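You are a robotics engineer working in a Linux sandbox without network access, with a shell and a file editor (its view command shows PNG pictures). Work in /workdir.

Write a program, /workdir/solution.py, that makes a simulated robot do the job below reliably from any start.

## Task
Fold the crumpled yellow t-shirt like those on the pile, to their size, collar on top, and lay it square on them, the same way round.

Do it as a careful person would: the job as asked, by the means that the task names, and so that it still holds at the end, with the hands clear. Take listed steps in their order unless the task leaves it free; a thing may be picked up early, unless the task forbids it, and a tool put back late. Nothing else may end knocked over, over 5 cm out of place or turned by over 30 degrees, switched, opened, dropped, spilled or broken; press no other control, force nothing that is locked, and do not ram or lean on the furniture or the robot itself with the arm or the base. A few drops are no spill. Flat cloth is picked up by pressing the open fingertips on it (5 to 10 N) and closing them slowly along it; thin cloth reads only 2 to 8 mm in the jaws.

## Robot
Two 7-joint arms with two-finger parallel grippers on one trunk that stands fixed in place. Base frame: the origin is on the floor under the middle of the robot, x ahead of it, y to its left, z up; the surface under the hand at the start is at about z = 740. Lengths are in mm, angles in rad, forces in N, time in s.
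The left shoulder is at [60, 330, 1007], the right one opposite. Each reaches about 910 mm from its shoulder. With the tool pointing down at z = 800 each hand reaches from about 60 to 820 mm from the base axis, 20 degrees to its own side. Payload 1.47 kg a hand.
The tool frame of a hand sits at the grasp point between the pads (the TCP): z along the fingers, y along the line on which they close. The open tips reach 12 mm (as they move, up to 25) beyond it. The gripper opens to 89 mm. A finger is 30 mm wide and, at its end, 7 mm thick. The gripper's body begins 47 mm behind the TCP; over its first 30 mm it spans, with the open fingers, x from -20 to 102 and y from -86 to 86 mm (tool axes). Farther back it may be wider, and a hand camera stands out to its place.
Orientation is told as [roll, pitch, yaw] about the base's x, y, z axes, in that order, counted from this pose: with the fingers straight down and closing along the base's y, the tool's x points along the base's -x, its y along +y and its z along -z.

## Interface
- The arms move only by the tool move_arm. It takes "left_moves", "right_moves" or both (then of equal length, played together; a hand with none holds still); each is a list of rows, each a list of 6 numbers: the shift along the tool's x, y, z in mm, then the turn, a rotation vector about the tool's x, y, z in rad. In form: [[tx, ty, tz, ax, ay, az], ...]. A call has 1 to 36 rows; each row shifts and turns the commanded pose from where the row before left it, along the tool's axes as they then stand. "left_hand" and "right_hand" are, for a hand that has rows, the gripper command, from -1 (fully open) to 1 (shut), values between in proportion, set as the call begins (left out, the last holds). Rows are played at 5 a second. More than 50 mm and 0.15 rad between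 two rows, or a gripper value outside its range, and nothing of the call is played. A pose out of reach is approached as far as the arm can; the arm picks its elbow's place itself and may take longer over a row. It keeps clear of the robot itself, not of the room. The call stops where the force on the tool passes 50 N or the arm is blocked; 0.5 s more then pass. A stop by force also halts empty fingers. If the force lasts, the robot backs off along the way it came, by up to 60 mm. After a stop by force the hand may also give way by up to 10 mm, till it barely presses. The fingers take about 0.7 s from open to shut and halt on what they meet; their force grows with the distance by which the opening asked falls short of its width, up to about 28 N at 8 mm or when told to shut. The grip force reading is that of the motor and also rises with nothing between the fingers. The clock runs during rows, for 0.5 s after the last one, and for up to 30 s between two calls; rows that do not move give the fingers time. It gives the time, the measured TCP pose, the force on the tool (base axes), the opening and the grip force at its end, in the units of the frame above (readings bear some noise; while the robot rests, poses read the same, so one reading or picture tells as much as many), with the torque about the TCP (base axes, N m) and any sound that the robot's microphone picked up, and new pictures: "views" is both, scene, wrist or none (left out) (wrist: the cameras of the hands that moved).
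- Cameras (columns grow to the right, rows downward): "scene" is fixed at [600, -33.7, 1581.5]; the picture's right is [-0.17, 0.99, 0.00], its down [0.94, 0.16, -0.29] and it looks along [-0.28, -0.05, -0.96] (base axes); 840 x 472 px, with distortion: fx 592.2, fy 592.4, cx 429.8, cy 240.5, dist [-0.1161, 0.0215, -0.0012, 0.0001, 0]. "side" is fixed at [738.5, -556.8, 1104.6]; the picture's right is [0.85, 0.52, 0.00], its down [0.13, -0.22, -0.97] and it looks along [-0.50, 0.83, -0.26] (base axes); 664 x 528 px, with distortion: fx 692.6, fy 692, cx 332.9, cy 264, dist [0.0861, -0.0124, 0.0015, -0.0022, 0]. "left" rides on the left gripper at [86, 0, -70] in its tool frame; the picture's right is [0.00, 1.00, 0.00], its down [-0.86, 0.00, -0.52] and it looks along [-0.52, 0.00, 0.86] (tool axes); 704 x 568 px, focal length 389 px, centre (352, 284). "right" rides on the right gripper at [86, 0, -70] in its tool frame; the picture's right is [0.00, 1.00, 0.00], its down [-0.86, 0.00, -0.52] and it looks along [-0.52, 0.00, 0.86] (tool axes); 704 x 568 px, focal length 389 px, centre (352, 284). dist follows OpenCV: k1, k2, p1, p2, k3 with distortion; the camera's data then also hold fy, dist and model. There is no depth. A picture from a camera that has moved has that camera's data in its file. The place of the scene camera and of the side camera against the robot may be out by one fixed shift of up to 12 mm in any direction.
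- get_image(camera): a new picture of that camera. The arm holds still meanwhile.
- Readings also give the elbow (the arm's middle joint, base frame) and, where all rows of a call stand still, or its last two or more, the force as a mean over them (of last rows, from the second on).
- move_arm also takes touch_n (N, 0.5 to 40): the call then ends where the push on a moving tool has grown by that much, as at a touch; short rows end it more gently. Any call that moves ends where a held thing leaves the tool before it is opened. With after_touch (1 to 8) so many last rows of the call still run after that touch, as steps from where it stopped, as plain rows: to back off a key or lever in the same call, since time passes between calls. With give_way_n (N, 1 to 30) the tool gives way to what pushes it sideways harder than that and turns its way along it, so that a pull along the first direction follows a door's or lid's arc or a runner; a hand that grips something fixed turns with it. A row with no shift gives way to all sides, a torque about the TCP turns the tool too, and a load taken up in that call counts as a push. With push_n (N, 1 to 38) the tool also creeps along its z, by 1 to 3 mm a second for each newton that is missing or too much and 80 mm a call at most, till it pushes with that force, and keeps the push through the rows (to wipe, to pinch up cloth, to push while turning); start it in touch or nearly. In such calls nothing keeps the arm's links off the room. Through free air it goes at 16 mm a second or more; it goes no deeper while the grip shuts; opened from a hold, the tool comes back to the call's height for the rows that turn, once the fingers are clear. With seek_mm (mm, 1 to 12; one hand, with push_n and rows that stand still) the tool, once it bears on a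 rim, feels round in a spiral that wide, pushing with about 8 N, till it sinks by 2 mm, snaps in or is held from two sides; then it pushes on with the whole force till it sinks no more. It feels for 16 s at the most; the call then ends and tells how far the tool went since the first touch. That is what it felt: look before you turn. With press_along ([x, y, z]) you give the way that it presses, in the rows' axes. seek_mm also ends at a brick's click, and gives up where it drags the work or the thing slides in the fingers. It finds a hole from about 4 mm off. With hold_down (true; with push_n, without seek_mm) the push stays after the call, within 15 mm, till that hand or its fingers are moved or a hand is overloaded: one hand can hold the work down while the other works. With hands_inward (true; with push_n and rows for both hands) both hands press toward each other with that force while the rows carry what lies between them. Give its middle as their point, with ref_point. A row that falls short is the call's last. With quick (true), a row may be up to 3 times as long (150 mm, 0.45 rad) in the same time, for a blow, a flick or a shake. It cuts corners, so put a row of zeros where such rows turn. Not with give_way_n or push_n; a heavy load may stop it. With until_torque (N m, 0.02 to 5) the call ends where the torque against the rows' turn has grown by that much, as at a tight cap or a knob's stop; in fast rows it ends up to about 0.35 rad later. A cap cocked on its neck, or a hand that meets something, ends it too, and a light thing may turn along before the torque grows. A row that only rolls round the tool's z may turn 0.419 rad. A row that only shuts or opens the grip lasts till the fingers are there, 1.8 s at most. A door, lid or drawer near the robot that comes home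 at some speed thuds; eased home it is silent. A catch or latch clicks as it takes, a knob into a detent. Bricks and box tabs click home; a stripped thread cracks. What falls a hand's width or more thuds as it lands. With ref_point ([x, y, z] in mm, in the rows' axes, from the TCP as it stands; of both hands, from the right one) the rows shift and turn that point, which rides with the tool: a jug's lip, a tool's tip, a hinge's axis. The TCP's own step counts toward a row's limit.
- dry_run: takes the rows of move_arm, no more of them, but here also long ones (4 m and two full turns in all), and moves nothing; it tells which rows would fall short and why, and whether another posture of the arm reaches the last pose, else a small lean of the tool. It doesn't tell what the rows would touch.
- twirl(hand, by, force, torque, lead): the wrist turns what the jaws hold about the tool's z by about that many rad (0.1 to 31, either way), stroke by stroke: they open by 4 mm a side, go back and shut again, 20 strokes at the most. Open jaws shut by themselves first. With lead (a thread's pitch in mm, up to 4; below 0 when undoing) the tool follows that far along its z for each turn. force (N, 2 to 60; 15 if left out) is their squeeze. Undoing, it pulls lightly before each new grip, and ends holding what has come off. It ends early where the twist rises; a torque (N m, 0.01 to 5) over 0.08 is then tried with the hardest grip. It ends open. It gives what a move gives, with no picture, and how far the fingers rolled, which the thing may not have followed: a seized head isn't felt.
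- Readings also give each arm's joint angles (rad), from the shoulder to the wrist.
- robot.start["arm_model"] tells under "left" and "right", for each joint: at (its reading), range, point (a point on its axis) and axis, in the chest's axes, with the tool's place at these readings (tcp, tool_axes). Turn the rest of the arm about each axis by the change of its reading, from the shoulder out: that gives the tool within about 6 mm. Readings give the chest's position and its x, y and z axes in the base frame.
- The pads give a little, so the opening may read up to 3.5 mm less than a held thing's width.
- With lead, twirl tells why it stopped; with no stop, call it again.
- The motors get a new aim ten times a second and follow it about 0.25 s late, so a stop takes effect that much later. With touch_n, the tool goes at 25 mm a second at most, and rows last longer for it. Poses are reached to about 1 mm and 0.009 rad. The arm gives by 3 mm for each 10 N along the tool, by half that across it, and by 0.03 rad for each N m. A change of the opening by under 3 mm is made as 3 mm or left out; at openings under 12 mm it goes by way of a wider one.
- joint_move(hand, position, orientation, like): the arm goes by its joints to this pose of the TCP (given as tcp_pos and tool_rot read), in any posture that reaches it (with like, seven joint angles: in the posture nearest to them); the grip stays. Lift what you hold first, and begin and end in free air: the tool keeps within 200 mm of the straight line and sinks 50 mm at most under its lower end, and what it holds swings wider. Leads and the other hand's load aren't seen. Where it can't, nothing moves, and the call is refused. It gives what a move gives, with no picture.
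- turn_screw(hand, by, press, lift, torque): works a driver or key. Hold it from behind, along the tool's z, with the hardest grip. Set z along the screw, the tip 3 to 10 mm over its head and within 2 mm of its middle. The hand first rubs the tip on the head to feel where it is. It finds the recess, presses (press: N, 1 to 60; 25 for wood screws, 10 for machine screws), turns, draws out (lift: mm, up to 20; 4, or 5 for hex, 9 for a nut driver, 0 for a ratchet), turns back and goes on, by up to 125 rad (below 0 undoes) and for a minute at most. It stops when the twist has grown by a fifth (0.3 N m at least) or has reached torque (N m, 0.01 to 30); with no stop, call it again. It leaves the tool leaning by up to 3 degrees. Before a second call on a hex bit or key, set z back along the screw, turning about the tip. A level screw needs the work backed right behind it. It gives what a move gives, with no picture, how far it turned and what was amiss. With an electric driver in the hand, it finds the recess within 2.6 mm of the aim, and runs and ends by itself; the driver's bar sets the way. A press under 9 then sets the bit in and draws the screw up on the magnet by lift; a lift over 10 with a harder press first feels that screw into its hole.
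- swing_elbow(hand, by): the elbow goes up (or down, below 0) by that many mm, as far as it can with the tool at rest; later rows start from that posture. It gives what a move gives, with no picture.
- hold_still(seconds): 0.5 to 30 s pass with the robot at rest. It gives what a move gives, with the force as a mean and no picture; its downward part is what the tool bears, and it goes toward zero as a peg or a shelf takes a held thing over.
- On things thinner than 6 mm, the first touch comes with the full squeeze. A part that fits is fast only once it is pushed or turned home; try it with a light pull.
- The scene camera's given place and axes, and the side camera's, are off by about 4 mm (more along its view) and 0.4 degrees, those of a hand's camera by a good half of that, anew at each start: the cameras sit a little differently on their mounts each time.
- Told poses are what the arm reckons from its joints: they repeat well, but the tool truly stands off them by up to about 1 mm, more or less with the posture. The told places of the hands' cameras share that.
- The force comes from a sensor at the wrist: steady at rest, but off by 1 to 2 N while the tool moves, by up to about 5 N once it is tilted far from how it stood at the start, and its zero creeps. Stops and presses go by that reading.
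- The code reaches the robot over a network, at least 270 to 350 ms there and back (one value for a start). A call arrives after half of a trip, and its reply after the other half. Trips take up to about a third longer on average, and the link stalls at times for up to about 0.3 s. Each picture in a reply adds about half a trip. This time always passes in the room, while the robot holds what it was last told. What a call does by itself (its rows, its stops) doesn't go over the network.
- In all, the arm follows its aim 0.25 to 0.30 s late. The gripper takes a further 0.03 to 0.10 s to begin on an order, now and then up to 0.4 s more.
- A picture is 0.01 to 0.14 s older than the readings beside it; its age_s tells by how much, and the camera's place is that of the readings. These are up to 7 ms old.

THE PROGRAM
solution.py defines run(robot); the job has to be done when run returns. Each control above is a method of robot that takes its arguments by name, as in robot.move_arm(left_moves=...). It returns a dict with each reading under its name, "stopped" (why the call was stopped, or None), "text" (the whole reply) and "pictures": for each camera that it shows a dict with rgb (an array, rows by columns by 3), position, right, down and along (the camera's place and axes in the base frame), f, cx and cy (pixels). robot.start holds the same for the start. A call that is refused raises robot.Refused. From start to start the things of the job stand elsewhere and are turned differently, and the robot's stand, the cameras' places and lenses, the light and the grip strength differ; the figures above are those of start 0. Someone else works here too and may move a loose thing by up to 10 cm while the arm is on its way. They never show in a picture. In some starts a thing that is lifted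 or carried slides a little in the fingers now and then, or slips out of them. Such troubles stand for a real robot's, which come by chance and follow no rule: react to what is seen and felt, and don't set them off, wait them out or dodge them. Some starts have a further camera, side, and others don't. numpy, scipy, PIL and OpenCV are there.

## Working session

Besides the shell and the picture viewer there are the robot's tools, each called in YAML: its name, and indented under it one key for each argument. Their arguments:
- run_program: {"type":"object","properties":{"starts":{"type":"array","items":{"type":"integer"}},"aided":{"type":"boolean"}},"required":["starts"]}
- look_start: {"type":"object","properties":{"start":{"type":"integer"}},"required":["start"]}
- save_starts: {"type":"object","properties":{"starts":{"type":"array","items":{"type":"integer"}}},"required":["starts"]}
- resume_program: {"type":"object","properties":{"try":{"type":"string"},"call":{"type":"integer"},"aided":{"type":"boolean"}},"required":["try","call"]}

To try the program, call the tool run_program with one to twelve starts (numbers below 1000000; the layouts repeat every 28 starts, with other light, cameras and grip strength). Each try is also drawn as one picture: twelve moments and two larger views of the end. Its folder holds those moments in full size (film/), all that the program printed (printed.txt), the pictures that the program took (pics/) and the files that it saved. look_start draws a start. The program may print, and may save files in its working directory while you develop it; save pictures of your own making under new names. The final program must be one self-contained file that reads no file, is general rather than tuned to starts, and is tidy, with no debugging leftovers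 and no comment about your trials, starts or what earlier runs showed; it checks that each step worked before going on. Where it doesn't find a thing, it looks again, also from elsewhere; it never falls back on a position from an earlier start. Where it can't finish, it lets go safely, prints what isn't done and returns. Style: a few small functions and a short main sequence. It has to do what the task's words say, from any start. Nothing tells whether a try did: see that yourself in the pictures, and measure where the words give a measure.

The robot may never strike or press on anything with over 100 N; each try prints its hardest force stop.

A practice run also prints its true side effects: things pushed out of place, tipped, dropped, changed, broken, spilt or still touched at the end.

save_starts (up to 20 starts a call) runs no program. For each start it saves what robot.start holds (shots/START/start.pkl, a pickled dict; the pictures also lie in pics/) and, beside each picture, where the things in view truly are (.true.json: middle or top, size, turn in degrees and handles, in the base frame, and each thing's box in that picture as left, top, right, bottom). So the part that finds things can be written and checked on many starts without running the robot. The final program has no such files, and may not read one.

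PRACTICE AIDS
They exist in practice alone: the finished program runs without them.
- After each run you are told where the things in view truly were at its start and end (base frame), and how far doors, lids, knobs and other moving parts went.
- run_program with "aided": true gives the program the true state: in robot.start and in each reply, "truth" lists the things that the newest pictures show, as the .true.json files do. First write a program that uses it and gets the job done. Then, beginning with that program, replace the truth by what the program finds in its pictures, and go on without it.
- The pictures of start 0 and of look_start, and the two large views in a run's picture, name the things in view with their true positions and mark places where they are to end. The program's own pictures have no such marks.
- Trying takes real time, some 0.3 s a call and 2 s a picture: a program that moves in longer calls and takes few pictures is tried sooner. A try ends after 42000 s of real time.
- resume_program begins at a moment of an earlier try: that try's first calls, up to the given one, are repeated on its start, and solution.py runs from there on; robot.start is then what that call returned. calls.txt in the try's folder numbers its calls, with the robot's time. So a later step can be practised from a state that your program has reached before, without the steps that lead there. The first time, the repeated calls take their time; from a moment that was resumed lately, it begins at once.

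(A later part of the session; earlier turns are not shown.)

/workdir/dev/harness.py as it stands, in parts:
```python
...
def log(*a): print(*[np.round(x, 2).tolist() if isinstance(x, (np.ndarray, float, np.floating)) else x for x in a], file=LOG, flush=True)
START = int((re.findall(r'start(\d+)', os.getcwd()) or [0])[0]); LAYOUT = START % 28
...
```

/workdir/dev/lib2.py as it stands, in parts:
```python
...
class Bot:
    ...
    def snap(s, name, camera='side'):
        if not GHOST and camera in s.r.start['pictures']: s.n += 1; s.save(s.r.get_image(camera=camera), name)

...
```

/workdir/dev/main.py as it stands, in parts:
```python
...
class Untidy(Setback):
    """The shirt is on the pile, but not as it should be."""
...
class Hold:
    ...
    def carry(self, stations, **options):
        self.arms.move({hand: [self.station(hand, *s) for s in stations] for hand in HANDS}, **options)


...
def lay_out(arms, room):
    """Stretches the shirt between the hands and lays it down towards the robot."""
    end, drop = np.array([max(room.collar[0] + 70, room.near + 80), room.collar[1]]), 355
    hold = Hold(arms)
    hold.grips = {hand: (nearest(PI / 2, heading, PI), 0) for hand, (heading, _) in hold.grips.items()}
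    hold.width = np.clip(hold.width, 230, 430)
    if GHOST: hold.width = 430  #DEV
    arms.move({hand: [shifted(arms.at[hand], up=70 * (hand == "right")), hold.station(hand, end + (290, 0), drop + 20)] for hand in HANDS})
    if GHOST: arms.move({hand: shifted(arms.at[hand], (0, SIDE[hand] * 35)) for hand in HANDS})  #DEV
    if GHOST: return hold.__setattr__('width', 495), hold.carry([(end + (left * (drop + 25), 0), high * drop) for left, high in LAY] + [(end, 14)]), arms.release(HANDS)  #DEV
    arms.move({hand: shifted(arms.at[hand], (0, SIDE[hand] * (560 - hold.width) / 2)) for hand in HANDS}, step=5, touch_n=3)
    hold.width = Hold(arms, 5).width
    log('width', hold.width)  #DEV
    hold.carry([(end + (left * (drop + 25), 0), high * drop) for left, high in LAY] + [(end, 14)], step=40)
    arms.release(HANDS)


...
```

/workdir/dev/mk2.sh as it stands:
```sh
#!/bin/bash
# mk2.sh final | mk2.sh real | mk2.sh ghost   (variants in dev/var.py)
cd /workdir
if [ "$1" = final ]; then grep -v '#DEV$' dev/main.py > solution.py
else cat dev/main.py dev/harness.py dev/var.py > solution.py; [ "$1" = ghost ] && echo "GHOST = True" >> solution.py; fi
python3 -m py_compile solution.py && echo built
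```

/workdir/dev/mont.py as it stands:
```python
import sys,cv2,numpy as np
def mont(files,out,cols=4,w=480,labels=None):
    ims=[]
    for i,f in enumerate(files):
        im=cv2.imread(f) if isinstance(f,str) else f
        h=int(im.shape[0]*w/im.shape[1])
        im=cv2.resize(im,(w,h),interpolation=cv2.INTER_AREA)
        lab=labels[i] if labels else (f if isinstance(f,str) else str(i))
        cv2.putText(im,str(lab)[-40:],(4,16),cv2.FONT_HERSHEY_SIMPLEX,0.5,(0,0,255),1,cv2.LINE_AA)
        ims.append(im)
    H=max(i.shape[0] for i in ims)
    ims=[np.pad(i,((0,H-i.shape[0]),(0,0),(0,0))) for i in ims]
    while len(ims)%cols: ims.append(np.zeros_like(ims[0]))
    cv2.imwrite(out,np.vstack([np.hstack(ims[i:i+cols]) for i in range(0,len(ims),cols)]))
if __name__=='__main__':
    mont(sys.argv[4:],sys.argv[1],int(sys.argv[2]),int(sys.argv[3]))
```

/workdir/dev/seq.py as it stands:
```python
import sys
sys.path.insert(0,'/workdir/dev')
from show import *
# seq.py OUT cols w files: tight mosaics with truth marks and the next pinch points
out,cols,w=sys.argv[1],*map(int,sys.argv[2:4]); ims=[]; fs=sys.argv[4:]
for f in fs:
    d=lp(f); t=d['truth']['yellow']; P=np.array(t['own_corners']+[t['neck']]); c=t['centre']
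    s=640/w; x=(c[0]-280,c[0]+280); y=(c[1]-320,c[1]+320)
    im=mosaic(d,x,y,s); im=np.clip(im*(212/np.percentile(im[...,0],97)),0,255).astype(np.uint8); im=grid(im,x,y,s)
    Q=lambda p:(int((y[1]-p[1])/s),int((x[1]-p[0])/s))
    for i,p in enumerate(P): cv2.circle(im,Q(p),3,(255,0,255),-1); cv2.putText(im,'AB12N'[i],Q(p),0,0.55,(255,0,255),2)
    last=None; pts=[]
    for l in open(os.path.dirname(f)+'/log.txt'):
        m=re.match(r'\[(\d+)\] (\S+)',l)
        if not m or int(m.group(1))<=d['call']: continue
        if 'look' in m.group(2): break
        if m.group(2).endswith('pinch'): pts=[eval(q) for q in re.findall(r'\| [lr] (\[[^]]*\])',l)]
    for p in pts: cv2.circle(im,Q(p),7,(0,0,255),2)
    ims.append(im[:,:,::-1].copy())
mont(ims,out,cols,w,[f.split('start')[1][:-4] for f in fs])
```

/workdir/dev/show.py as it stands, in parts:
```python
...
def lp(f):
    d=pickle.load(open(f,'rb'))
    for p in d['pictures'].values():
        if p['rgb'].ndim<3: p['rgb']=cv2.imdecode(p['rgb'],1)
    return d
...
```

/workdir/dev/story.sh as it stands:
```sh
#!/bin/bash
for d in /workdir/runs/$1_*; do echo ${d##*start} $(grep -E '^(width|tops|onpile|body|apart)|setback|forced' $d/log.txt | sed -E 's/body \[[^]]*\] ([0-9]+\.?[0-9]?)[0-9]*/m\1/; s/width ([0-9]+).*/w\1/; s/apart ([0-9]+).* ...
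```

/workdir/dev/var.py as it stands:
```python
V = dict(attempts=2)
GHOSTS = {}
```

```bash
cd /workdir && python3 dev/seq.py /tmp/s30.png 4 400 runs/030_start339/v0{2,3}_take_ends.pkl runs/030_start339/v0{4,6}_survey.pkl runs/027_start283/v0{2,3,4,6}_*.pkl runs/030_start345/v0{2,3}_take_ends.pkl runs/030_start345/v0{4,6}_survey.pkl
```

```text
(no output)
```

View /tmp/s30.png

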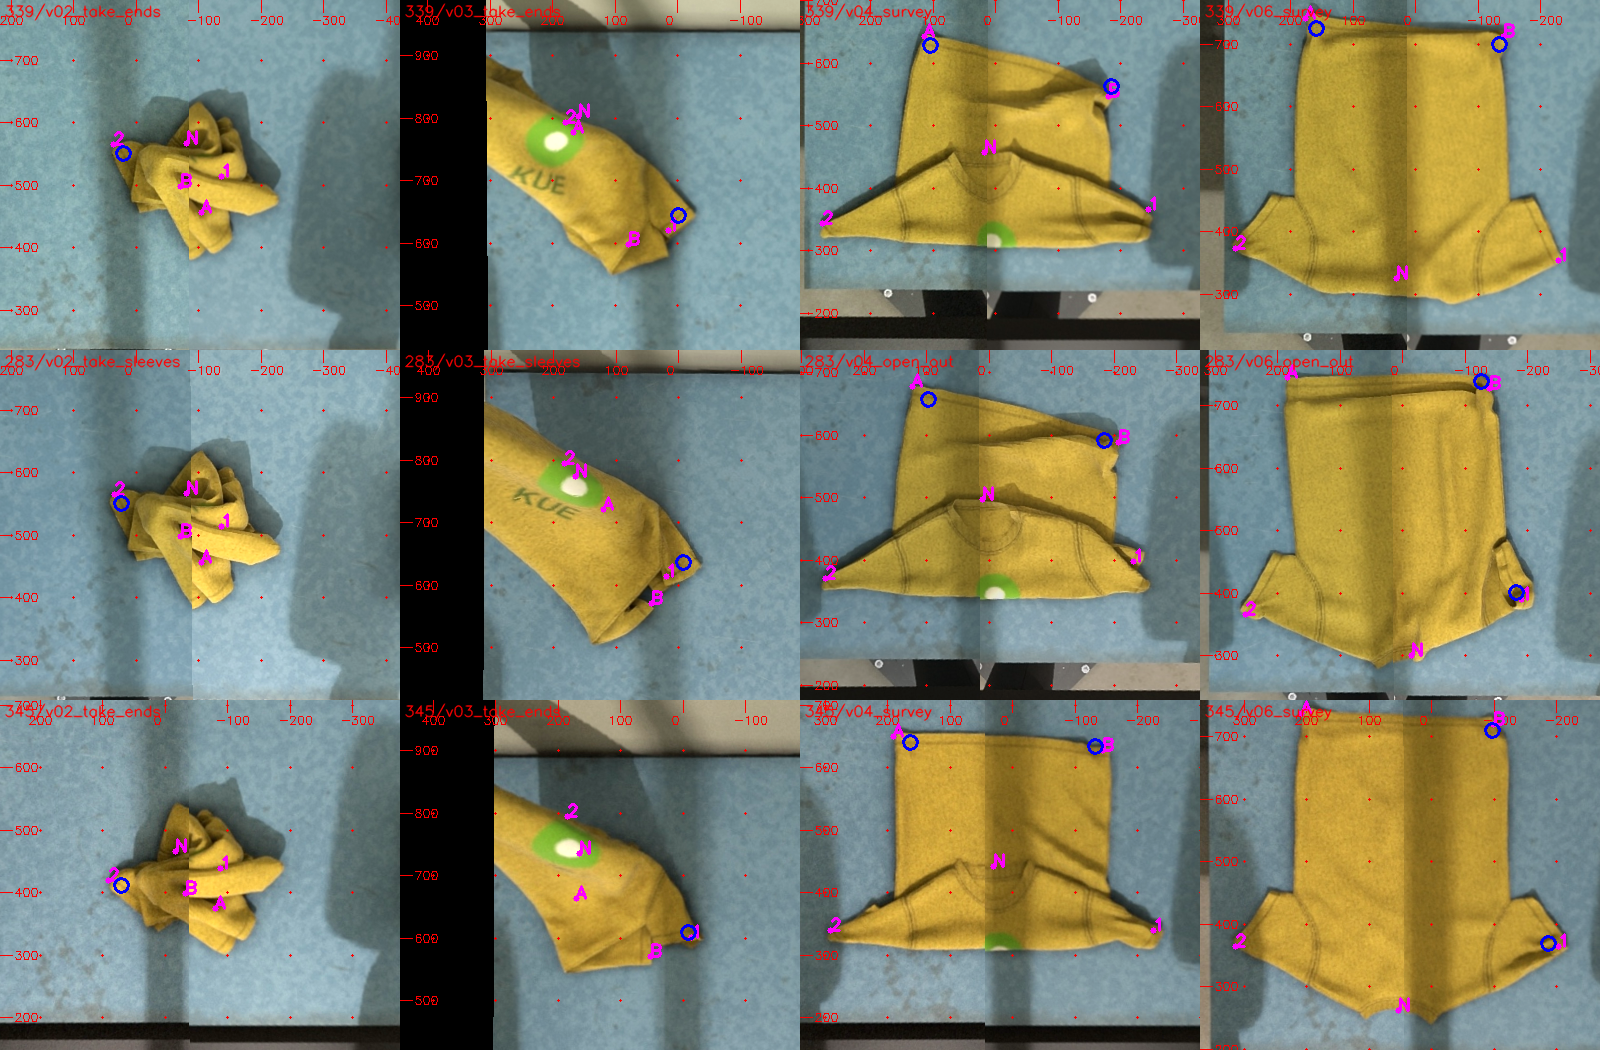

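```bash
cd /workdir && python3 - <<'EOF'
s=open('dev/main.py').read()
def rep(a,b):
    global s
    assert s.count(a)==1,a
    s=s.replace(a,b)
rep('''    log('width', hold.width)  #DEV
''','''    log('width', hold.width)  #DEV
    if V['shake']: shake(arms, hold, end + (290, 0), drop + 20)  #DEV
''')
open('dev/main.py','w').write(s)
open('dev/var.py','w').write('''PLAN = {367: 'x', 395: 'z', 374: '', 382: '', 384: '', 366: 'x', 370: 'x', 372: 'z', 375: '', 381: 'z', 389: 'x', 423: ''}
V = dict(attempts=5, shake=PLAN.get(START, ''), forced=False)
GHOSTS = {}
class Enough(Exception): pass
def shake(arms, hold, at, height):
    snap(arms, 'hang')
    hold.width -= 15
    if V['shake'] == 'x':
        hold.carry([(at - (45, 0), height + 30)])
        hold.carry([(at + (x, 0), height + 30) for x in (45, -45, 45, -45, 45, -45, 0)], rest=5, quick=True)
    else:
        hold.carry([(at, height + 130)])
        hold.carry([(at, height + z) for z in (0, 130, 130, 0, 130, 130, 0, 130, 130, 0)], rest=3, quick=True)
    hold.width += 15
    snap(arms, 'shaken')
_open, _inspect, _job = open_out, inspect_pile, job
def open_out(*a):
    r = _open(*a)
    if V['forced']: raise Enough()
    return r
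def inspect_pile(arms, room):
    _inspect(arms, room)
    snap(arms, 'end')
    V['forced'] = True; log('      ! forced')
    raise Untidy('forced')
def job(robot):
    try: _job(robot)
    except Enough: log('      ! flat again'); print('flat again')
''')
EOF
dev/mk2.sh real; df -h /workdir | tail -1
```

```text
built
/dev/vda        252G  2.9G   79G   4% /
```

run_program:
  starts: [367,395,423,374,382,384,366,370,372,375,381,389]
  aided: true

```text
start 367: the program ran to its end; ended at 791 s after 319 calls; force stops 0; side effects: none; picture: runs/031_start367/film.png
truly, at the start (base frame, mm): yellow t-shirt middle [516.0, -102.0, 766.0], its own corners (two of the hem, then the upper outer ends) [[456.0, -105.0, 746.0], [497.0, -70.0, 742.0], [513.0, -137.0, 741.0], [565.0, 35.0, 747.0]], the middle of its top edge [567.0, -80.0, 742.0], 20% lying open; folded teal t-shirt middle [491.0, -538.0, 771.0], turned -89.0 degrees
truly, at the end (base frame, mm): yellow t-shirt middle [485.0, -536.0, 800.0], its own corners (two of the hem, then the upper outer ends) [[567.0, -505.0, 795.0], [576.0, -557.0, 790.0], [561.0, -579.0, 816.0], [525.0, -508.0, 794.0]], the middle of its top edge [595.0, -521.0, 783.0], 26% lying open; folded teal t-shirt middle [497.0, -534.0, 771.0], turned -87.0 degrees
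Not done: forced.

start 395: the program ran to its end; ended at 526 s after 221 calls; force stops 0; side effects: none; picture: runs/031_start395/film.png
truly, at the start (base frame, mm): yellow t-shirt middle [516.0, -102.0, 766.0], its own corners (two of the hem, then the upper outer ends) [[456.0, -105.0, 746.0], [497.0, -70.0, 742.0], [513.0, -137.0, 741.0], [565.0, 35.0, 747.0]], the middle of its top edge [567.0, -80.0, 742.0], 20% lying open; folded teal t-shirt middle [491.0, -538.0, 771.0], turned -89.0 degrees; folded grey t-shirt middle [489.0, -546.0, 750.0], turned -91.0 degrees
truly, at the end (base frame, mm): yellow t-shirt middle [481.0, 18.0, 744.0], its own corners (two of the hem, then the upper outer ends) [[736.0, 188.0, 742.0], [735.0, -128.0, 742.0], [334.0, -154.0, 755.0], [350.0, 260.0, 745.0]], the middle of its top edge [270.0, 3.0, 742.0], 91% lying open
flat again

start 423: the program ran to its end; ended at 507 s after 204 calls; force stops 0; side effects: none; picture: runs/031_start423/film.png
truly, at the start (base frame, mm): yellow t-shirt middle [516.0, -102.0, 766.0], its own corners (two of the hem, then the upper outer ends) [[456.0, -105.0, 746.0], [497.0, -70.0, 742.0], [513.0, -137.0, 741.0], [565.0, 35.0, 747.0]], the middle of its top edge [567.0, -80.0, 742.0], 20% lying open; folded teal t-shirt middle [491.0, -538.0, 771.0], turned -89.0 degrees
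truly, at the end (base frame, mm): yellow t-shirt middle [485.0, 4.0, 743.0], its own corners (two of the hem, then the upper outer ends) [[737.0, 184.0, 742.0], [739.0, -149.0, 742.0], [368.0, -262.0, 746.0], [352.0, 170.0, 766.0]], the middle of its top edge [270.0, -1.0, 742.0], 94% lying open
flat again

start 374: the program ran to its end; ended at 862 s after 320 calls; force stops 1, the hardest at 50 N; side effects: none; picture: runs/031_start374/film.png
truly, at the start (base frame, mm): yellow t-shirt middle [554.0, -242.0, 766.0], its own corners (two of the hem, then the upper outer ends) [[500.0, -267.0, 746.0], [524.0, -219.0, 742.0], [566.0, -275.0, 741.0], [545.0, -96.0, 747.0]], the middle of its top edge [592.0, -201.0, 742.0], 20% lying open; folded teal t-shirt middle [491.0, -638.0, 771.0], turned -89.0 degrees; folded grey t-shirt middle [489.0, -646.0, 750.0], turned -91.0 degrees
truly, at the end (base frame, mm): yellow t-shirt middle [422.0, -57.0, 746.0], its own corners (two of the hem, then the upper outer ends) [[339.0, -348.0, 767.0], [566.0, -272.0, 742.0], [579.0, 112.0, 742.0], [472.0, -9.0, 746.0]], the middle of its top edge [351.0, 159.0, 743.0], 67% lying open; folded teal t-shirt middle [502.0, -643.0, 771.0], turned -86.0 degrees
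Not done: the shirt didn't spread out.

start 382: the program ran to its end; ended at 813 s after 348 calls; force stops 0; side effects: none; picture: runs/031_start382/film.png
truly, at the start (base frame, mm): yellow t-shirt middle [572.0, -162.0, 766.0], its own corners (two of the hem, then the upper outer ends) [[512.0, -165.0, 746.0], [553.0, -130.0, 742.0], [569.0, -197.0, 741.0], [621.0, -24.0, 747.0]], the middle of its top edge [623.0, -140.0, 742.0], 20% lying open; folded teal t-shirt middle [491.0, -638.0, 771.0], turned -89.0 degrees; folded grey t-shirt middle [489.0, -646.0, 750.0], turned -91.0 degrees
truly, at the end (base frame, mm): yellow t-shirt middle [689.0, -432.0, 775.0], its own corners (two of the hem, then the upper outer ends) [[706.0, -364.0, 744.0], [664.0, -484.0, 742.0], [676.0, -488.0, 747.0], [678.0, -420.0, 741.0]], the middle of its top edge [705.0, -469.0, 741.0], 15% lying open; folded teal t-shirt middle [518.0, -631.0, 771.0], turned -86.0 degrees; folded grey t-shirt middle [522.0, -622.0, 750.0], turned -85.0 degrees
Not done: the fingers didn't catch the cloth.

start 384: the program ran to its end; ended at 286 s after 119 calls; force stops 0; side effects: none; picture: runs/031_start384/film.png
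truly, at the start (base frame, mm): yellow t-shirt middle [475.0, -86.0, 766.0], its own corners (two of the hem, then the upper outer ends) [[434.0, -129.0, 746.0], [440.0, -75.0, 742.0], [498.0, -112.0, 741.0], [416.0, 48.0, 747.0]], the middle of its top edge [497.0, -34.0, 742.0], 21% lying open; folded teal t-shirt middle [491.0, -488.0, 771.0], turned -89.0 degrees
truly, at the end (base frame, mm): yellow t-shirt middle [415.0, 59.0, 765.0], its own corners (two of the hem, then the upper outer ends) [[529.0, 118.0, 743.0], [445.0, 17.0, 741.0], [386.0, -44.0, 741.0], [452.0, 53.0, 799.0]], the middle of its top edge [401.0, -20.0, 758.0], 24% lying open
Not done: the shirt isn't to be seen.

start 366: the program ran to its end; ended at 827 s after 325 calls; force stops 0; side effects: none; picture: runs/031_start366/film.png
truly, at the start (base frame, mm): yellow t-shirt middle [632.0, 141.0, 766.0], its own corners (two of the hem, then the upper outer ends) [[574.0, 125.0, 746.0], [606.0, 168.0, 742.0], [638.0, 107.0, 741.0], [648.0, 287.0, 747.0]], the middle of its top edge [676.0, 175.0, 742.0], 21% lying open; folded teal t-shirt middle [541.0, -338.0, 771.0], turned -89.0 degrees
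truly, at the end (base frame, mm): yellow t-shirt middle [453.0, 28.0, 745.0], its own corners (two of the hem, then the upper outer ends) [[370.0, 323.0, 756.0], [595.0, 224.0, 742.0], [607.0, -149.0, 744.0], [495.0, -46.0, 749.0]], the middle of its top edge [376.0, -173.0, 747.0], 69% lying open
Not done: the shirt didn't spread out.

start 370: the program ran to its end; ended at 915 s after 369 calls; force stops 0; side effects: none; picture: runs/031_start370/film.png
truly, at the start (base frame, mm): yellow t-shirt middle [533.0, 54.0, 766.0], its own corners (two of the hem, then the upper outer ends) [[479.0, 29.0, 746.0], [504.0, 77.0, 742.0], [544.0, 21.0, 741.0], [526.0, 200.0, 747.0]], the middle of its top edge [572.0, 94.0, 742.0], 21% lying open; folded teal t-shirt middle [541.0, -338.0, 771.0], turned -89.0 degrees; folded grey t-shirt middle [539.0, -346.0, 750.0], turned -91.0 degrees
truly, at the end (base frame, mm): yellow t-shirt middle [417.0, 70.0, 753.0], its own corners (two of the hem, then the upper outer ends) [[378.0, -161.0, 755.0], [576.0, -122.0, 747.0], [467.0, -26.0, 752.0], [467.0, 183.0, 746.0]], the middle of its top edge [406.0, 249.0, 747.0], 38% lying open
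Not done: the shirt didn't spread out.

start 372: the program ran to its end; ended at 628 s after 248 calls; force stops 0; side effects: none; picture: runs/031_start372/film.png
truly, at the start (base frame, mm): yellow t-shirt middle [483.0, -25.0, 766.0], its own corners (two of the hem, then the upper outer ends) [[427.0, -44.0, 746.0], [456.0, 0.0, 742.0], [491.0, -59.0, 741.0], [492.0, 120.0, 747.0]], the middle of its top edge [526.0, 10.0, 742.0], 20% lying open; folded teal t-shirt middle [491.0, -438.0, 771.0], turned -89.0 degrees; folded grey t-shirt middle [489.0, -446.0, 750.0], turned -91.0 degrees
truly, at the end (base frame, mm): yellow t-shirt middle [481.0, 47.0, 744.0], its own corners (two of the hem, then the upper outer ends) [[735.0, 222.0, 742.0], [731.0, -127.0, 742.0], [335.0, -135.0, 757.0], [331.0, 194.0, 757.0]], the middle of its top edge [267.0, 56.0, 742.0], 91% lying open
flat again

start 375: the program ran to its end; ended at 470 s after 190 calls; force stops 1, the hardest at 50 N; side effects: none; picture: runs/031_start375/film.png
truly, at the start (base frame, mm): yellow t-shirt middle [583.0, -15.0, 766.0], its own corners (two of the hem, then the upper outer ends) [[525.0, -28.0, 746.0], [559.0, 13.0, 742.0], [588.0, -49.0, 741.0], [606.0, 130.0, 747.0]], the middle of its top edge [629.0, 17.0, 742.0], 20% lying open; folded teal t-shirt middle [491.0, -438.0, 771.0], turned -89.0 degrees; folded grey t-shirt middle [489.0, -446.0, 750.0], turned -91.0 degrees
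truly, at the end (base frame, mm): yellow t-shirt middle [484.0, 43.0, 744.0], its own corners (two of the hem, then the upper outer ends) [[729.0, 207.0, 742.0], [732.0, -108.0, 743.0], [359.0, -207.0, 746.0], [351.0, 212.0, 753.0]], the middle of its top edge [271.0, 48.0, 742.0], 92% lying open
flat again

start 381: the program ran to its end; ended at 497 s after 193 calls; force stops 0; side effects: none; picture: runs/031_start381/film.png
truly, at the start (base frame, mm): yellow t-shirt middle [553.0, 94.0, 766.0], its own corners (two of the hem, then the upper outer ends) [[509.0, 54.0, 746.0], [518.0, 107.0, 742.0], [574.0, 66.0, 741.0], [503.0, 231.0, 747.0]], the middle of its top edge [578.0, 144.0, 742.0], 20% lying open; folded teal t-shirt middle [441.0, -388.0, 771.0], turned -89.0 degrees; folded grey t-shirt middle [439.0, -396.0, 750.0], turned -91.0 degrees
truly, at the end (base frame, mm): yellow t-shirt middle [482.0, 42.0, 743.0], its own corners (two of the hem, then the upper outer ends) [[735.0, 223.0, 742.0], [731.0, -123.0, 742.0], [367.0, -224.0, 750.0], [350.0, 292.0, 742.0]], the middle of its top edge [268.0, 29.0, 742.0], 96% lying open
flat again

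start 389: the program ran to its end; ended at 480 s after 196 calls; force stops 0; side effects: none; picture: runs/031_start389/film.png
truly, at the start (base frame, mm): yellow t-shirt middle [473.0, -4.0, 766.0], its own corners (two of the hem, then the upper outer ends) [[413.0, -3.0, 746.0], [456.0, 29.0, 742.0], [469.0, -39.0, 741.0], [530.0, 130.0, 747.0]], the middle of its top edge [525.0, 15.0, 742.0], 20% lying open
truly, at the end (base frame, mm): yellow t-shirt middle [481.0, 48.0, 744.0], its own corners (two of the hem, then the upper outer ends) [[740.0, 204.0, 742.0], [731.0, -128.0, 742.0], [329.0, -126.0, 755.0], [333.0, 236.0, 741.0]], the middle of its top edge [266.0, 49.0, 742.0], 91% lying open
flat again
```

```bash
cd /workdir; dev/story.sh 031; python3 dev/seq.py /tmp/a.png 4 400 runs/031_start{367,395,423,374,366,370,389,382,372,381,375}/v0[46]_survey.pkl 2>&1 | tail -1; for s in 367 395 423 374 366 370 389 382 372 381 375; do ls runs/031_start$s/v*_survey.pkl | head -1; done | xargs python3 dev/seq.py /tmp/a.png 4 400; ls runs/031_start384; grep -v truth runs/031_start384/log.txt | cut -c1-200 | head -40
```

```text
366 variant {'attempts': 5,'shake': 'x','forced': } w506 m4.2 m2.8 tops [33,14,-8,19,-9,5,24] 4 203 m2.7 m1.9 onpile [2,-1,-5,-5] [3,6,9,3] ! forced ! setback forced w519 m11.5 a394 ! didn't spread out w555 m9.4 a448 w519 m3.5 m2.7 tops [28,2,-12,6,-3,4,29] 6 209 True ! lies front up w555 m11.9 a448 w479 m11.5 ! didn't spread out w513 m9.7 a444 w489 m11.8 ! didn't spread out
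367 variant {'attempts': 5,'shake': 'x','forced': } w514 m4.9 ! slipped from the fingers w502 m4.4 m3.6 tops [52,25,14,7,9,25,40] 24 191 True ! lies front up w463 m8.9 a365 ! didn't spread out w492 m8 a349 ! didn't spread out w555 m11.7 a469 w535 m3.1 m2.1 tops [27,0,-13,1,-13,9,31] 0 204 m2.6 m2 onpile [1,6,-8,-4] [2,8,8,1] ! forced ! setback forced
370 variant {'attempts': 5,'shake': 'x','forced': } w521 m4.6 m3.9 tops [26,11,-10,8,3,9,39] 13 207 m3.8 m1.2 ! setback a sleeve didn't fold over w515 m11.7 a430 w491 m8.7 ! didn't spread out w537 m11.6 a456 w504 m4.9 m2.8 tops [27,6,-7,16,-16,0,24] 2 215 m3 m1.4 onpile [1,4,1,-7] [4,7,7,1] ! forced ! setback forced w449 m15.4 a467 w517 m9.5 ! didn't spread out w525 m13.4 a412 w464 m14.1 ! didn't spread out
372 variant {'attempts': 5,'shake': 'z','forced': } w472 m3.9 m2.4 tops [27,1,-10,0,-11,18,38] 8 202 m2.2 m1.4 onpile [-2,-3,-3,-2] [4,7,6,2] ! forced ! setback forced w470 m14.9 a421 w508 m9.5 ! didn't spread out w555 m12.3 a463 w529 m2.8 m2.2 tops [28,3,-10,2,-13,11,37] 1 206 m2.5
374 variant {'attempts': 5,'shake': '','forced': } w522 m3.6 m2.7 tops [30,7,-14,2,-11,8,29] -1 207 m3.1 m2.2 onpile [-5,10,-3,-3] [2,9,7,1] ! forced ! setback forced w532 m11.7 a507 w555 m12 ! didn't spread out w555 m14.7 a449 w497 m9.1 ! didn't spread out w527 m11.1 a518 w555 m12 ! didn't spread out w555 m12.3 a450 w488 m9.8 ! didn't spread out
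375 variant {'attempts': 5,'shake': '','forced': } w497 m6.3 m3.6 tops [38,19,-2,14,5,26,47] 16 208 m3.8 m1.9 onpile [1,6,-3,-5] [3,7,6,5] ! forced ! setback forced w555 m13 a460 w534 m3 m3 tops [36,9,-5,7,-11,5,28] 4 217 m2.6
381 variant {'attempts': 5,'shake': 'z','forced': } w511 m4.3 m2.2 tops [32,4,-11,2,-12,11,33] 1 263 m2.2 m1.4 onpile [1,8,1,-2] [3,9,7,6] ! forced ! setback forced w548 m11.7 a462 w504 m2.9 m2.8 tops [40,18,-5,0,-3,0,22] 8 244 m2.8
382 variant {'attempts': 5,'shake': '','forced': } w503 m3 m3.5 tops [34,7,-4,4,-12,10,31] 5 259 m3.1 m1.9 onpile [0,8,0,20] [5,8,7,14] ! doesn't lie square on the pile w495 m12.6 a466 w516 m3.4 m3.2 tops [33,5,-14,1,-12,1,23] -2 220 m2.9 m2 onpile [-230,-5,128,5] [1,14,7,6] ! doesn't lie square on the pile ! setback the fingers didn't catch the cloth ! setback the fingers didn't catch the cloth ! setback the fingers didn't catch the cloth
384 variant {'attempts': 5,'shake': '','forced': } ! isn't to be seen ! isn't to be seen ! isn't to be seen ! isn't to be seen ! isn't to be seen
389 variant {'attempts': 5,'shake': 'x','forced': } w523 m4.4 m5.4 tops [24,-1,-5,0,-16,5,27] 4 232 m5 m1.7 onpile [-10,7,13,7] [3,7,8,5] ! forced ! setback forced w502 m12.4 a473 w530 m3.5 m2.6 tops [27,1,-14,-1,-24,0,25] -4 216 m2.9
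395 variant {'attempts': 5,'shake': 'z','forced': } w524 m3.8 m3.5 tops [27,3,-16,0,-15,8,32] -1 215 m4.1 m1.9 onpile [-5,3,-1,-1] [1,8,5,4] ! forced ! setback forced w557 m10.2 a474 w543 m4 m3.6 tops [37,14,-11,0,-10,1,28] 4 221 m3.3
423 variant {'attempts': 5,'shake': '','forced': } w533 m2.9 m2.6 tops [37,8,-8,6,-9,13,34] 3 241 m2.4 m1.9 onpile [-3,-8,-3,4] [3,6,6,5] ! forced ! setback forced w555 m11 a473 w537 m2.3 m2.9 tops [38,13,-10,4,-7,1,27] 3 203 m3.1
calls.txt
film
film.png
log.txt
pics
printed.txt
solution.py
v01_init.pkl
v02_take_ends.pkl
v03_take_ends.pkl
v04_take_ends.pkl
v05_take_ends.pkl
v06_take_ends.pkl
v07_take_ends.pkl
v08_take_ends.pkl
v09_take_ends.pkl
v10_take_ends.pkl
v11_take_ends.pkl
v12_take_ends.pkl
v13_take_ends.pkl
v14_take_ends.pkl
v15_take_ends.pkl
v16_take_ends.pkl
v17_take_ends.pkl
v18_take_ends.pkl
v19_take_ends.pkl
v20_take_ends.pkl
v21_take_ends.pkl
v22_final.pkl
v23_end.pkl
variant {'attempts': 5, 'shake': '', 'forced': False}
[1] __init__.look.go t=3.8 | l [520, 50, 1212] [-1.57, 0.33, 0.0] F[-0.4, -0.2, -0.1] o88.7 J[0.8, 0.3, -0.6, 1.0, 0.5, 1.8, -1.2] | r [520, -351, 1212] [1.57, 0.33, 0.0] F[-0.6, 0.4, -0.1] o88.7 J[0.
[2] __init__.look.go.unwind t=6.7 | r [520, -352, 1213] [1.57, 0.33, 0.0] F[-0.5, 0.6, 0.0] o88.7 J[-0.5, 0.2, 0.3, 1.1, 0.3, 2.0, -1.7]
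[3] __init__.look.go t=7.8 | l [520, 50, 1212] [-1.57, 0.33, 0.0] F[-0.1, 0.1, 0.0] o88.7 J[0.8, 0.3, -0.6, 1.0, 0.5, 1.8, -1.2] | r [520, -351, 1212] [1.57, 0.33, 0.0] F[-0.9, 0.4, 0.5] o88.7 J[-0.5,
pile [490.26, -482.93] [223.9, 203.3] 3.01
room 104.0 348.0 [270.0, 45.0]
[6] take_ends.look.go t=12.0 | l [394, 168, 1212] [-1.57, 0.33, 0.0] F[-0.3, 0.2, -0.1] o88.7 J[0.9, -0.4, -0.5, 1.7, 0.1, 1.7, -1.1] | r [394, -234, 1212] [1.57, 0.33, 0.0] F[-0.8, 0.5, -0.2] o88.7 J
[9] take_ends.go t=16.5 | r [380, -460, 1100] [0.8, 0.2, 0.0] F[-0.4, -0.2, 0.4] o88.7 J[-0.7, -0.5, 0.1, 2.1, 0.3, 1.5, -1.4]
[10] take_ends.pinch.go t=24.0 | l [411, 27, 828] [1.95, 0.0, 0.0] F[-0.4, 0.1, 0.1] o39.7 J[0.5, 0.1, 0.2, 2.2, -0.0, 0.8, 2.7]
[11] take_ends.pinch t=25.3 | l [411, 27, 748] [1.95, 0.0, 0.0] F[-0.1, 0.2, 0.1] o39.7 J[0.5, 0.3, 0.2, 2.3, -0.1, 0.6, 2.7]
[12] take_ends.pinch t=26.9 | l [411, 27, 743] [1.94, -0.0, -0.0] F[-0.7, 0.5, 2.7] o40.0 J[0.5, 0.3, 0.2, 2.3, -0.1, 0.5, 2.8]
[13] take_ends.pinch t=28.3 | l [411, 27, 742] [1.94, -0.01, -0.0] F[-0.8, 0.6, 5.6] o40.0 J[0.5, 0.3, 0.2, 2.3, -0.1, 0.5, 2.8]
[14] take_ends.pinch t=29.8 | l [412, 26, 743] [1.94, -0.0, -0.0] F[0.8, -0.2, 5.2] o3.1 J[0.5, 0.3, 0.2, 2.3, -0.1, 0.5, 2.8]
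[15] take_ends t=35.1 | l [321, -130, 1340] [0.1, 1.0, 0.0] F[-0.1, 0.0, -0.1] o3.1 J[1.2, 0.2, 0.5, 1.0, -1.2, 1.9, 1.3]
[16] take_ends t=40.1 | l [783, 186, 1110] [0.2, 0.85, 0.0] F[0.0, -0.2, 0.2] o3.1 J[0.2, 0.3, 0.1, 1.5, -0.7, 0.6, 0.9]
[17] take_ends.look.go t=42.7 | r [593, -191, 1203] [1.57, 0.6, 0.0] F[-0.6, 1.2, -0.9] o88.7 J[-0.3, 0.3, 0.4, 1.0, 0.5, 1.7, -1.4]
      ! search the shirt isn't to be seen
[19] take_ends.look.go t=45.1 | r [575, -361, 1188] [1.57, 0.58, -0.04] F[-0.9, 1.4, -0.5] o88.7 J[-0.6, 0.3, 0.3, 1.0, 0.5, 1.9, -1.7]
      ! search the shirt isn't to be seen
[21] take_ends.look.go t=49.0 | r [587, -19, 1198] [1.57, 0.62, -0.01] F[-1.0, 1.4, -0.9] o88.7 J[-0.0, 0.4, 0.5, 1.0, 0.4, 1.5, -1.2]
      ! search the shirt isn't to be seen
      ! setback the shirt isn't to be seen
[23] let_go.release t=52.0 | r [587, -19, 1198] [1.57, 0.62, -0.01] F[-1.0, 1.3, -0.9] o30.1 J[-0.0, 0.4, 0.5, 1.0, 0.4, 1.5, -1.2]
[24] let_go.release t=53.5 | r [587, -45, 1294] [1.57, 0.78, -0.2] F[-1.1, 1.7, -0.9] o30.1 J[-0.2, 0.3, 0.5, 1.0, 0.5, 1.5, -1.3]
[25] let_go.go t=57.2 | r [400, -435, 1100] [0.0, 0.2, 0.0] F[-0.2, -0.2, 0.8] o30.1 J[-0.8, -0.6, 0.3, 2.2, 0.3, 1.4, -0.5]
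[26] let_go t=63.0 | l [470, 175, 790] [0.0, 0.2, 0.0] F[-0.1, -0.1, 0.8] o3.1 J[0.3, 0.1, 0.1, 2.5, -0.2, 0.4, 0.6]
[27] let_go.release t=65.4 | l [470, 175, 790] [0.0, 0.2, 0.0] F[-0.4, 0.0, 0.7] o30.4 J[0.3, 0.1, 0.1, 2.5, -0.2, 0.4, 0.6]
[28] let_go.release t=67.0 | l [461, 175, 894] [0.0, 0.2, 0.0] F[-0.4, 0.3, 0.5] o30.4 J[0.3, -0.2, 0.1, 2.5, -0.1, 0.7, 0.5]
[29] take_ends.look.go t=70.5 | l [394, 168, 1212] [-1.57, 0.33, 0.0] F[-0.4, 0.0, 0.2] o88.7 J[0.7, -0.4, -0.3, 1.7, 0.2, 1.7, -1.2] | r [394, -234, 1212] [1.57, 0.33, 0.0] F[-0.8, -0.1, -0.3] o88.7 
[32] take_ends.go t=74.2 | r [380, -460, 1100] [0.8, 0.2, 0.0] F[-0.5, 0.0, 0.5] o88.7 J[-0.6, -0.5, 0.0, 2.1, 0.2, 1.5, -1.4]
[33] take_ends.pinch.go t=77.3 | l [436, -121, 828] [-1.92, 0.0, 0.0] F[0.4, 0.6, 0.9] o40.3 J[0.9, 0.5, -0.1, 1.7, 0.0, 0.9, -1.1]
[34] take_ends.pinch t=78.6 | l [436, -121, 748] [-1.92, 0.0, 0.0] F[0.1, 0.1, 4.2] o40.3 J[0.9, 0.6, -0.1, 1.7, 0.0, 0.8, -1.1]
[35] take_ends.pinch t=80.1 | l [436, -120, 745] [-1.91, -0.0, -0.0] F[-0.4, 0.3, 6.1] o40.9 J[0.9, 0.6, -0.1, 1.7, 0.0, 0.8, -1.1]
[36] take_ends.pinch t=83.0 | l [436, -121, 747] [-1.91, -0.0, -0.0] F[-1.5, 0.4, 6.0] o3.7 J[0.9, 0.6, -0.1, 1.7, 0.0, 0.8, -1.1]
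[37] take_ends t=88.5 | l [321, -130, 1340] [0.1, 1.0, 0.0] F[0.0, -0.1, -0.2] o3.1 J[1.1, 0.2, 0.6, 1.0, -1.2, 1.9, 1.4]
[38] take_ends t=92.7 | l [783, 186, 1110] [0.2, 0.85, 0.0] F[0.1, 0.4, -0.5] o3.1 J[0.1, 0.3, 0.2, 1.5, -0.7, 0.6, 0.9]
[39] take_ends.look.go t=96.0 | r [593, -191, 1203] [1.57, 0.6, 0.0] F[-1.3, 1.6, -0.8] o88.7 J[-0.2, 0.3, 0.3, 1.0, 0.5, 1.8, -1.4]
      ! search the shirt isn't to be seen
[41] take_ends.look.go t=99.2 | r [575, -361, 1188] [1.57, 0.58, -0.04] F[-1.0, 1.2, -0.8] o88.7 J[-0.5, 0.3, 0.2, 1.0, 0.5, 1.9, -1.7]
      ! search the shirt isn't to be seen
```

View /tmp/a.png

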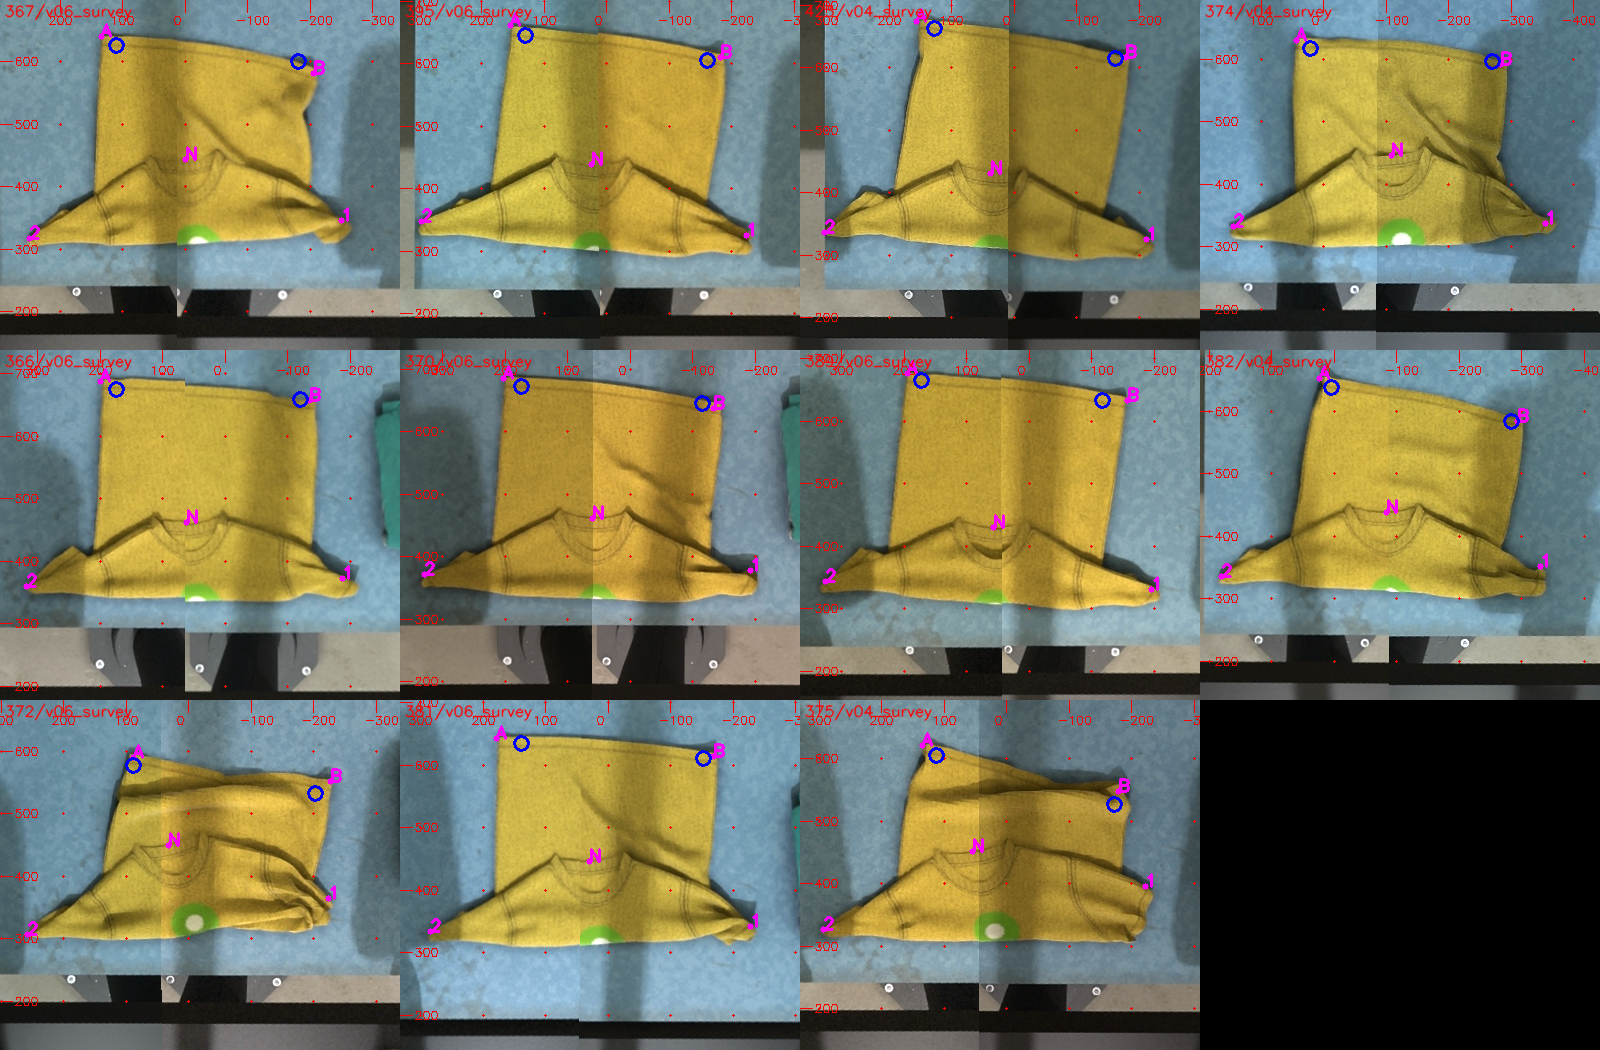

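```bash
cd /workdir; python3 - <<'EOF'
import sys
sys.path.insert(0,'dev')
from show import *
src=''.join(l for l in open('/workdir/dev/main.py') if not l.rstrip().endswith('#DEV'))
M={}; exec(src,M)
ims=[]
for f in ['v01_init','v02_take_ends','v03_take_ends']:
    d=lp(f'runs/031_start384/{f}.pkl')
    for c,p in d['pictures'].items():
        ims.append(p['rgb'][:,:,::-1].copy())
mont(ims,'/tmp/a.png',3,520,list('abcde'))
EOF
```

```text
(no output)
```

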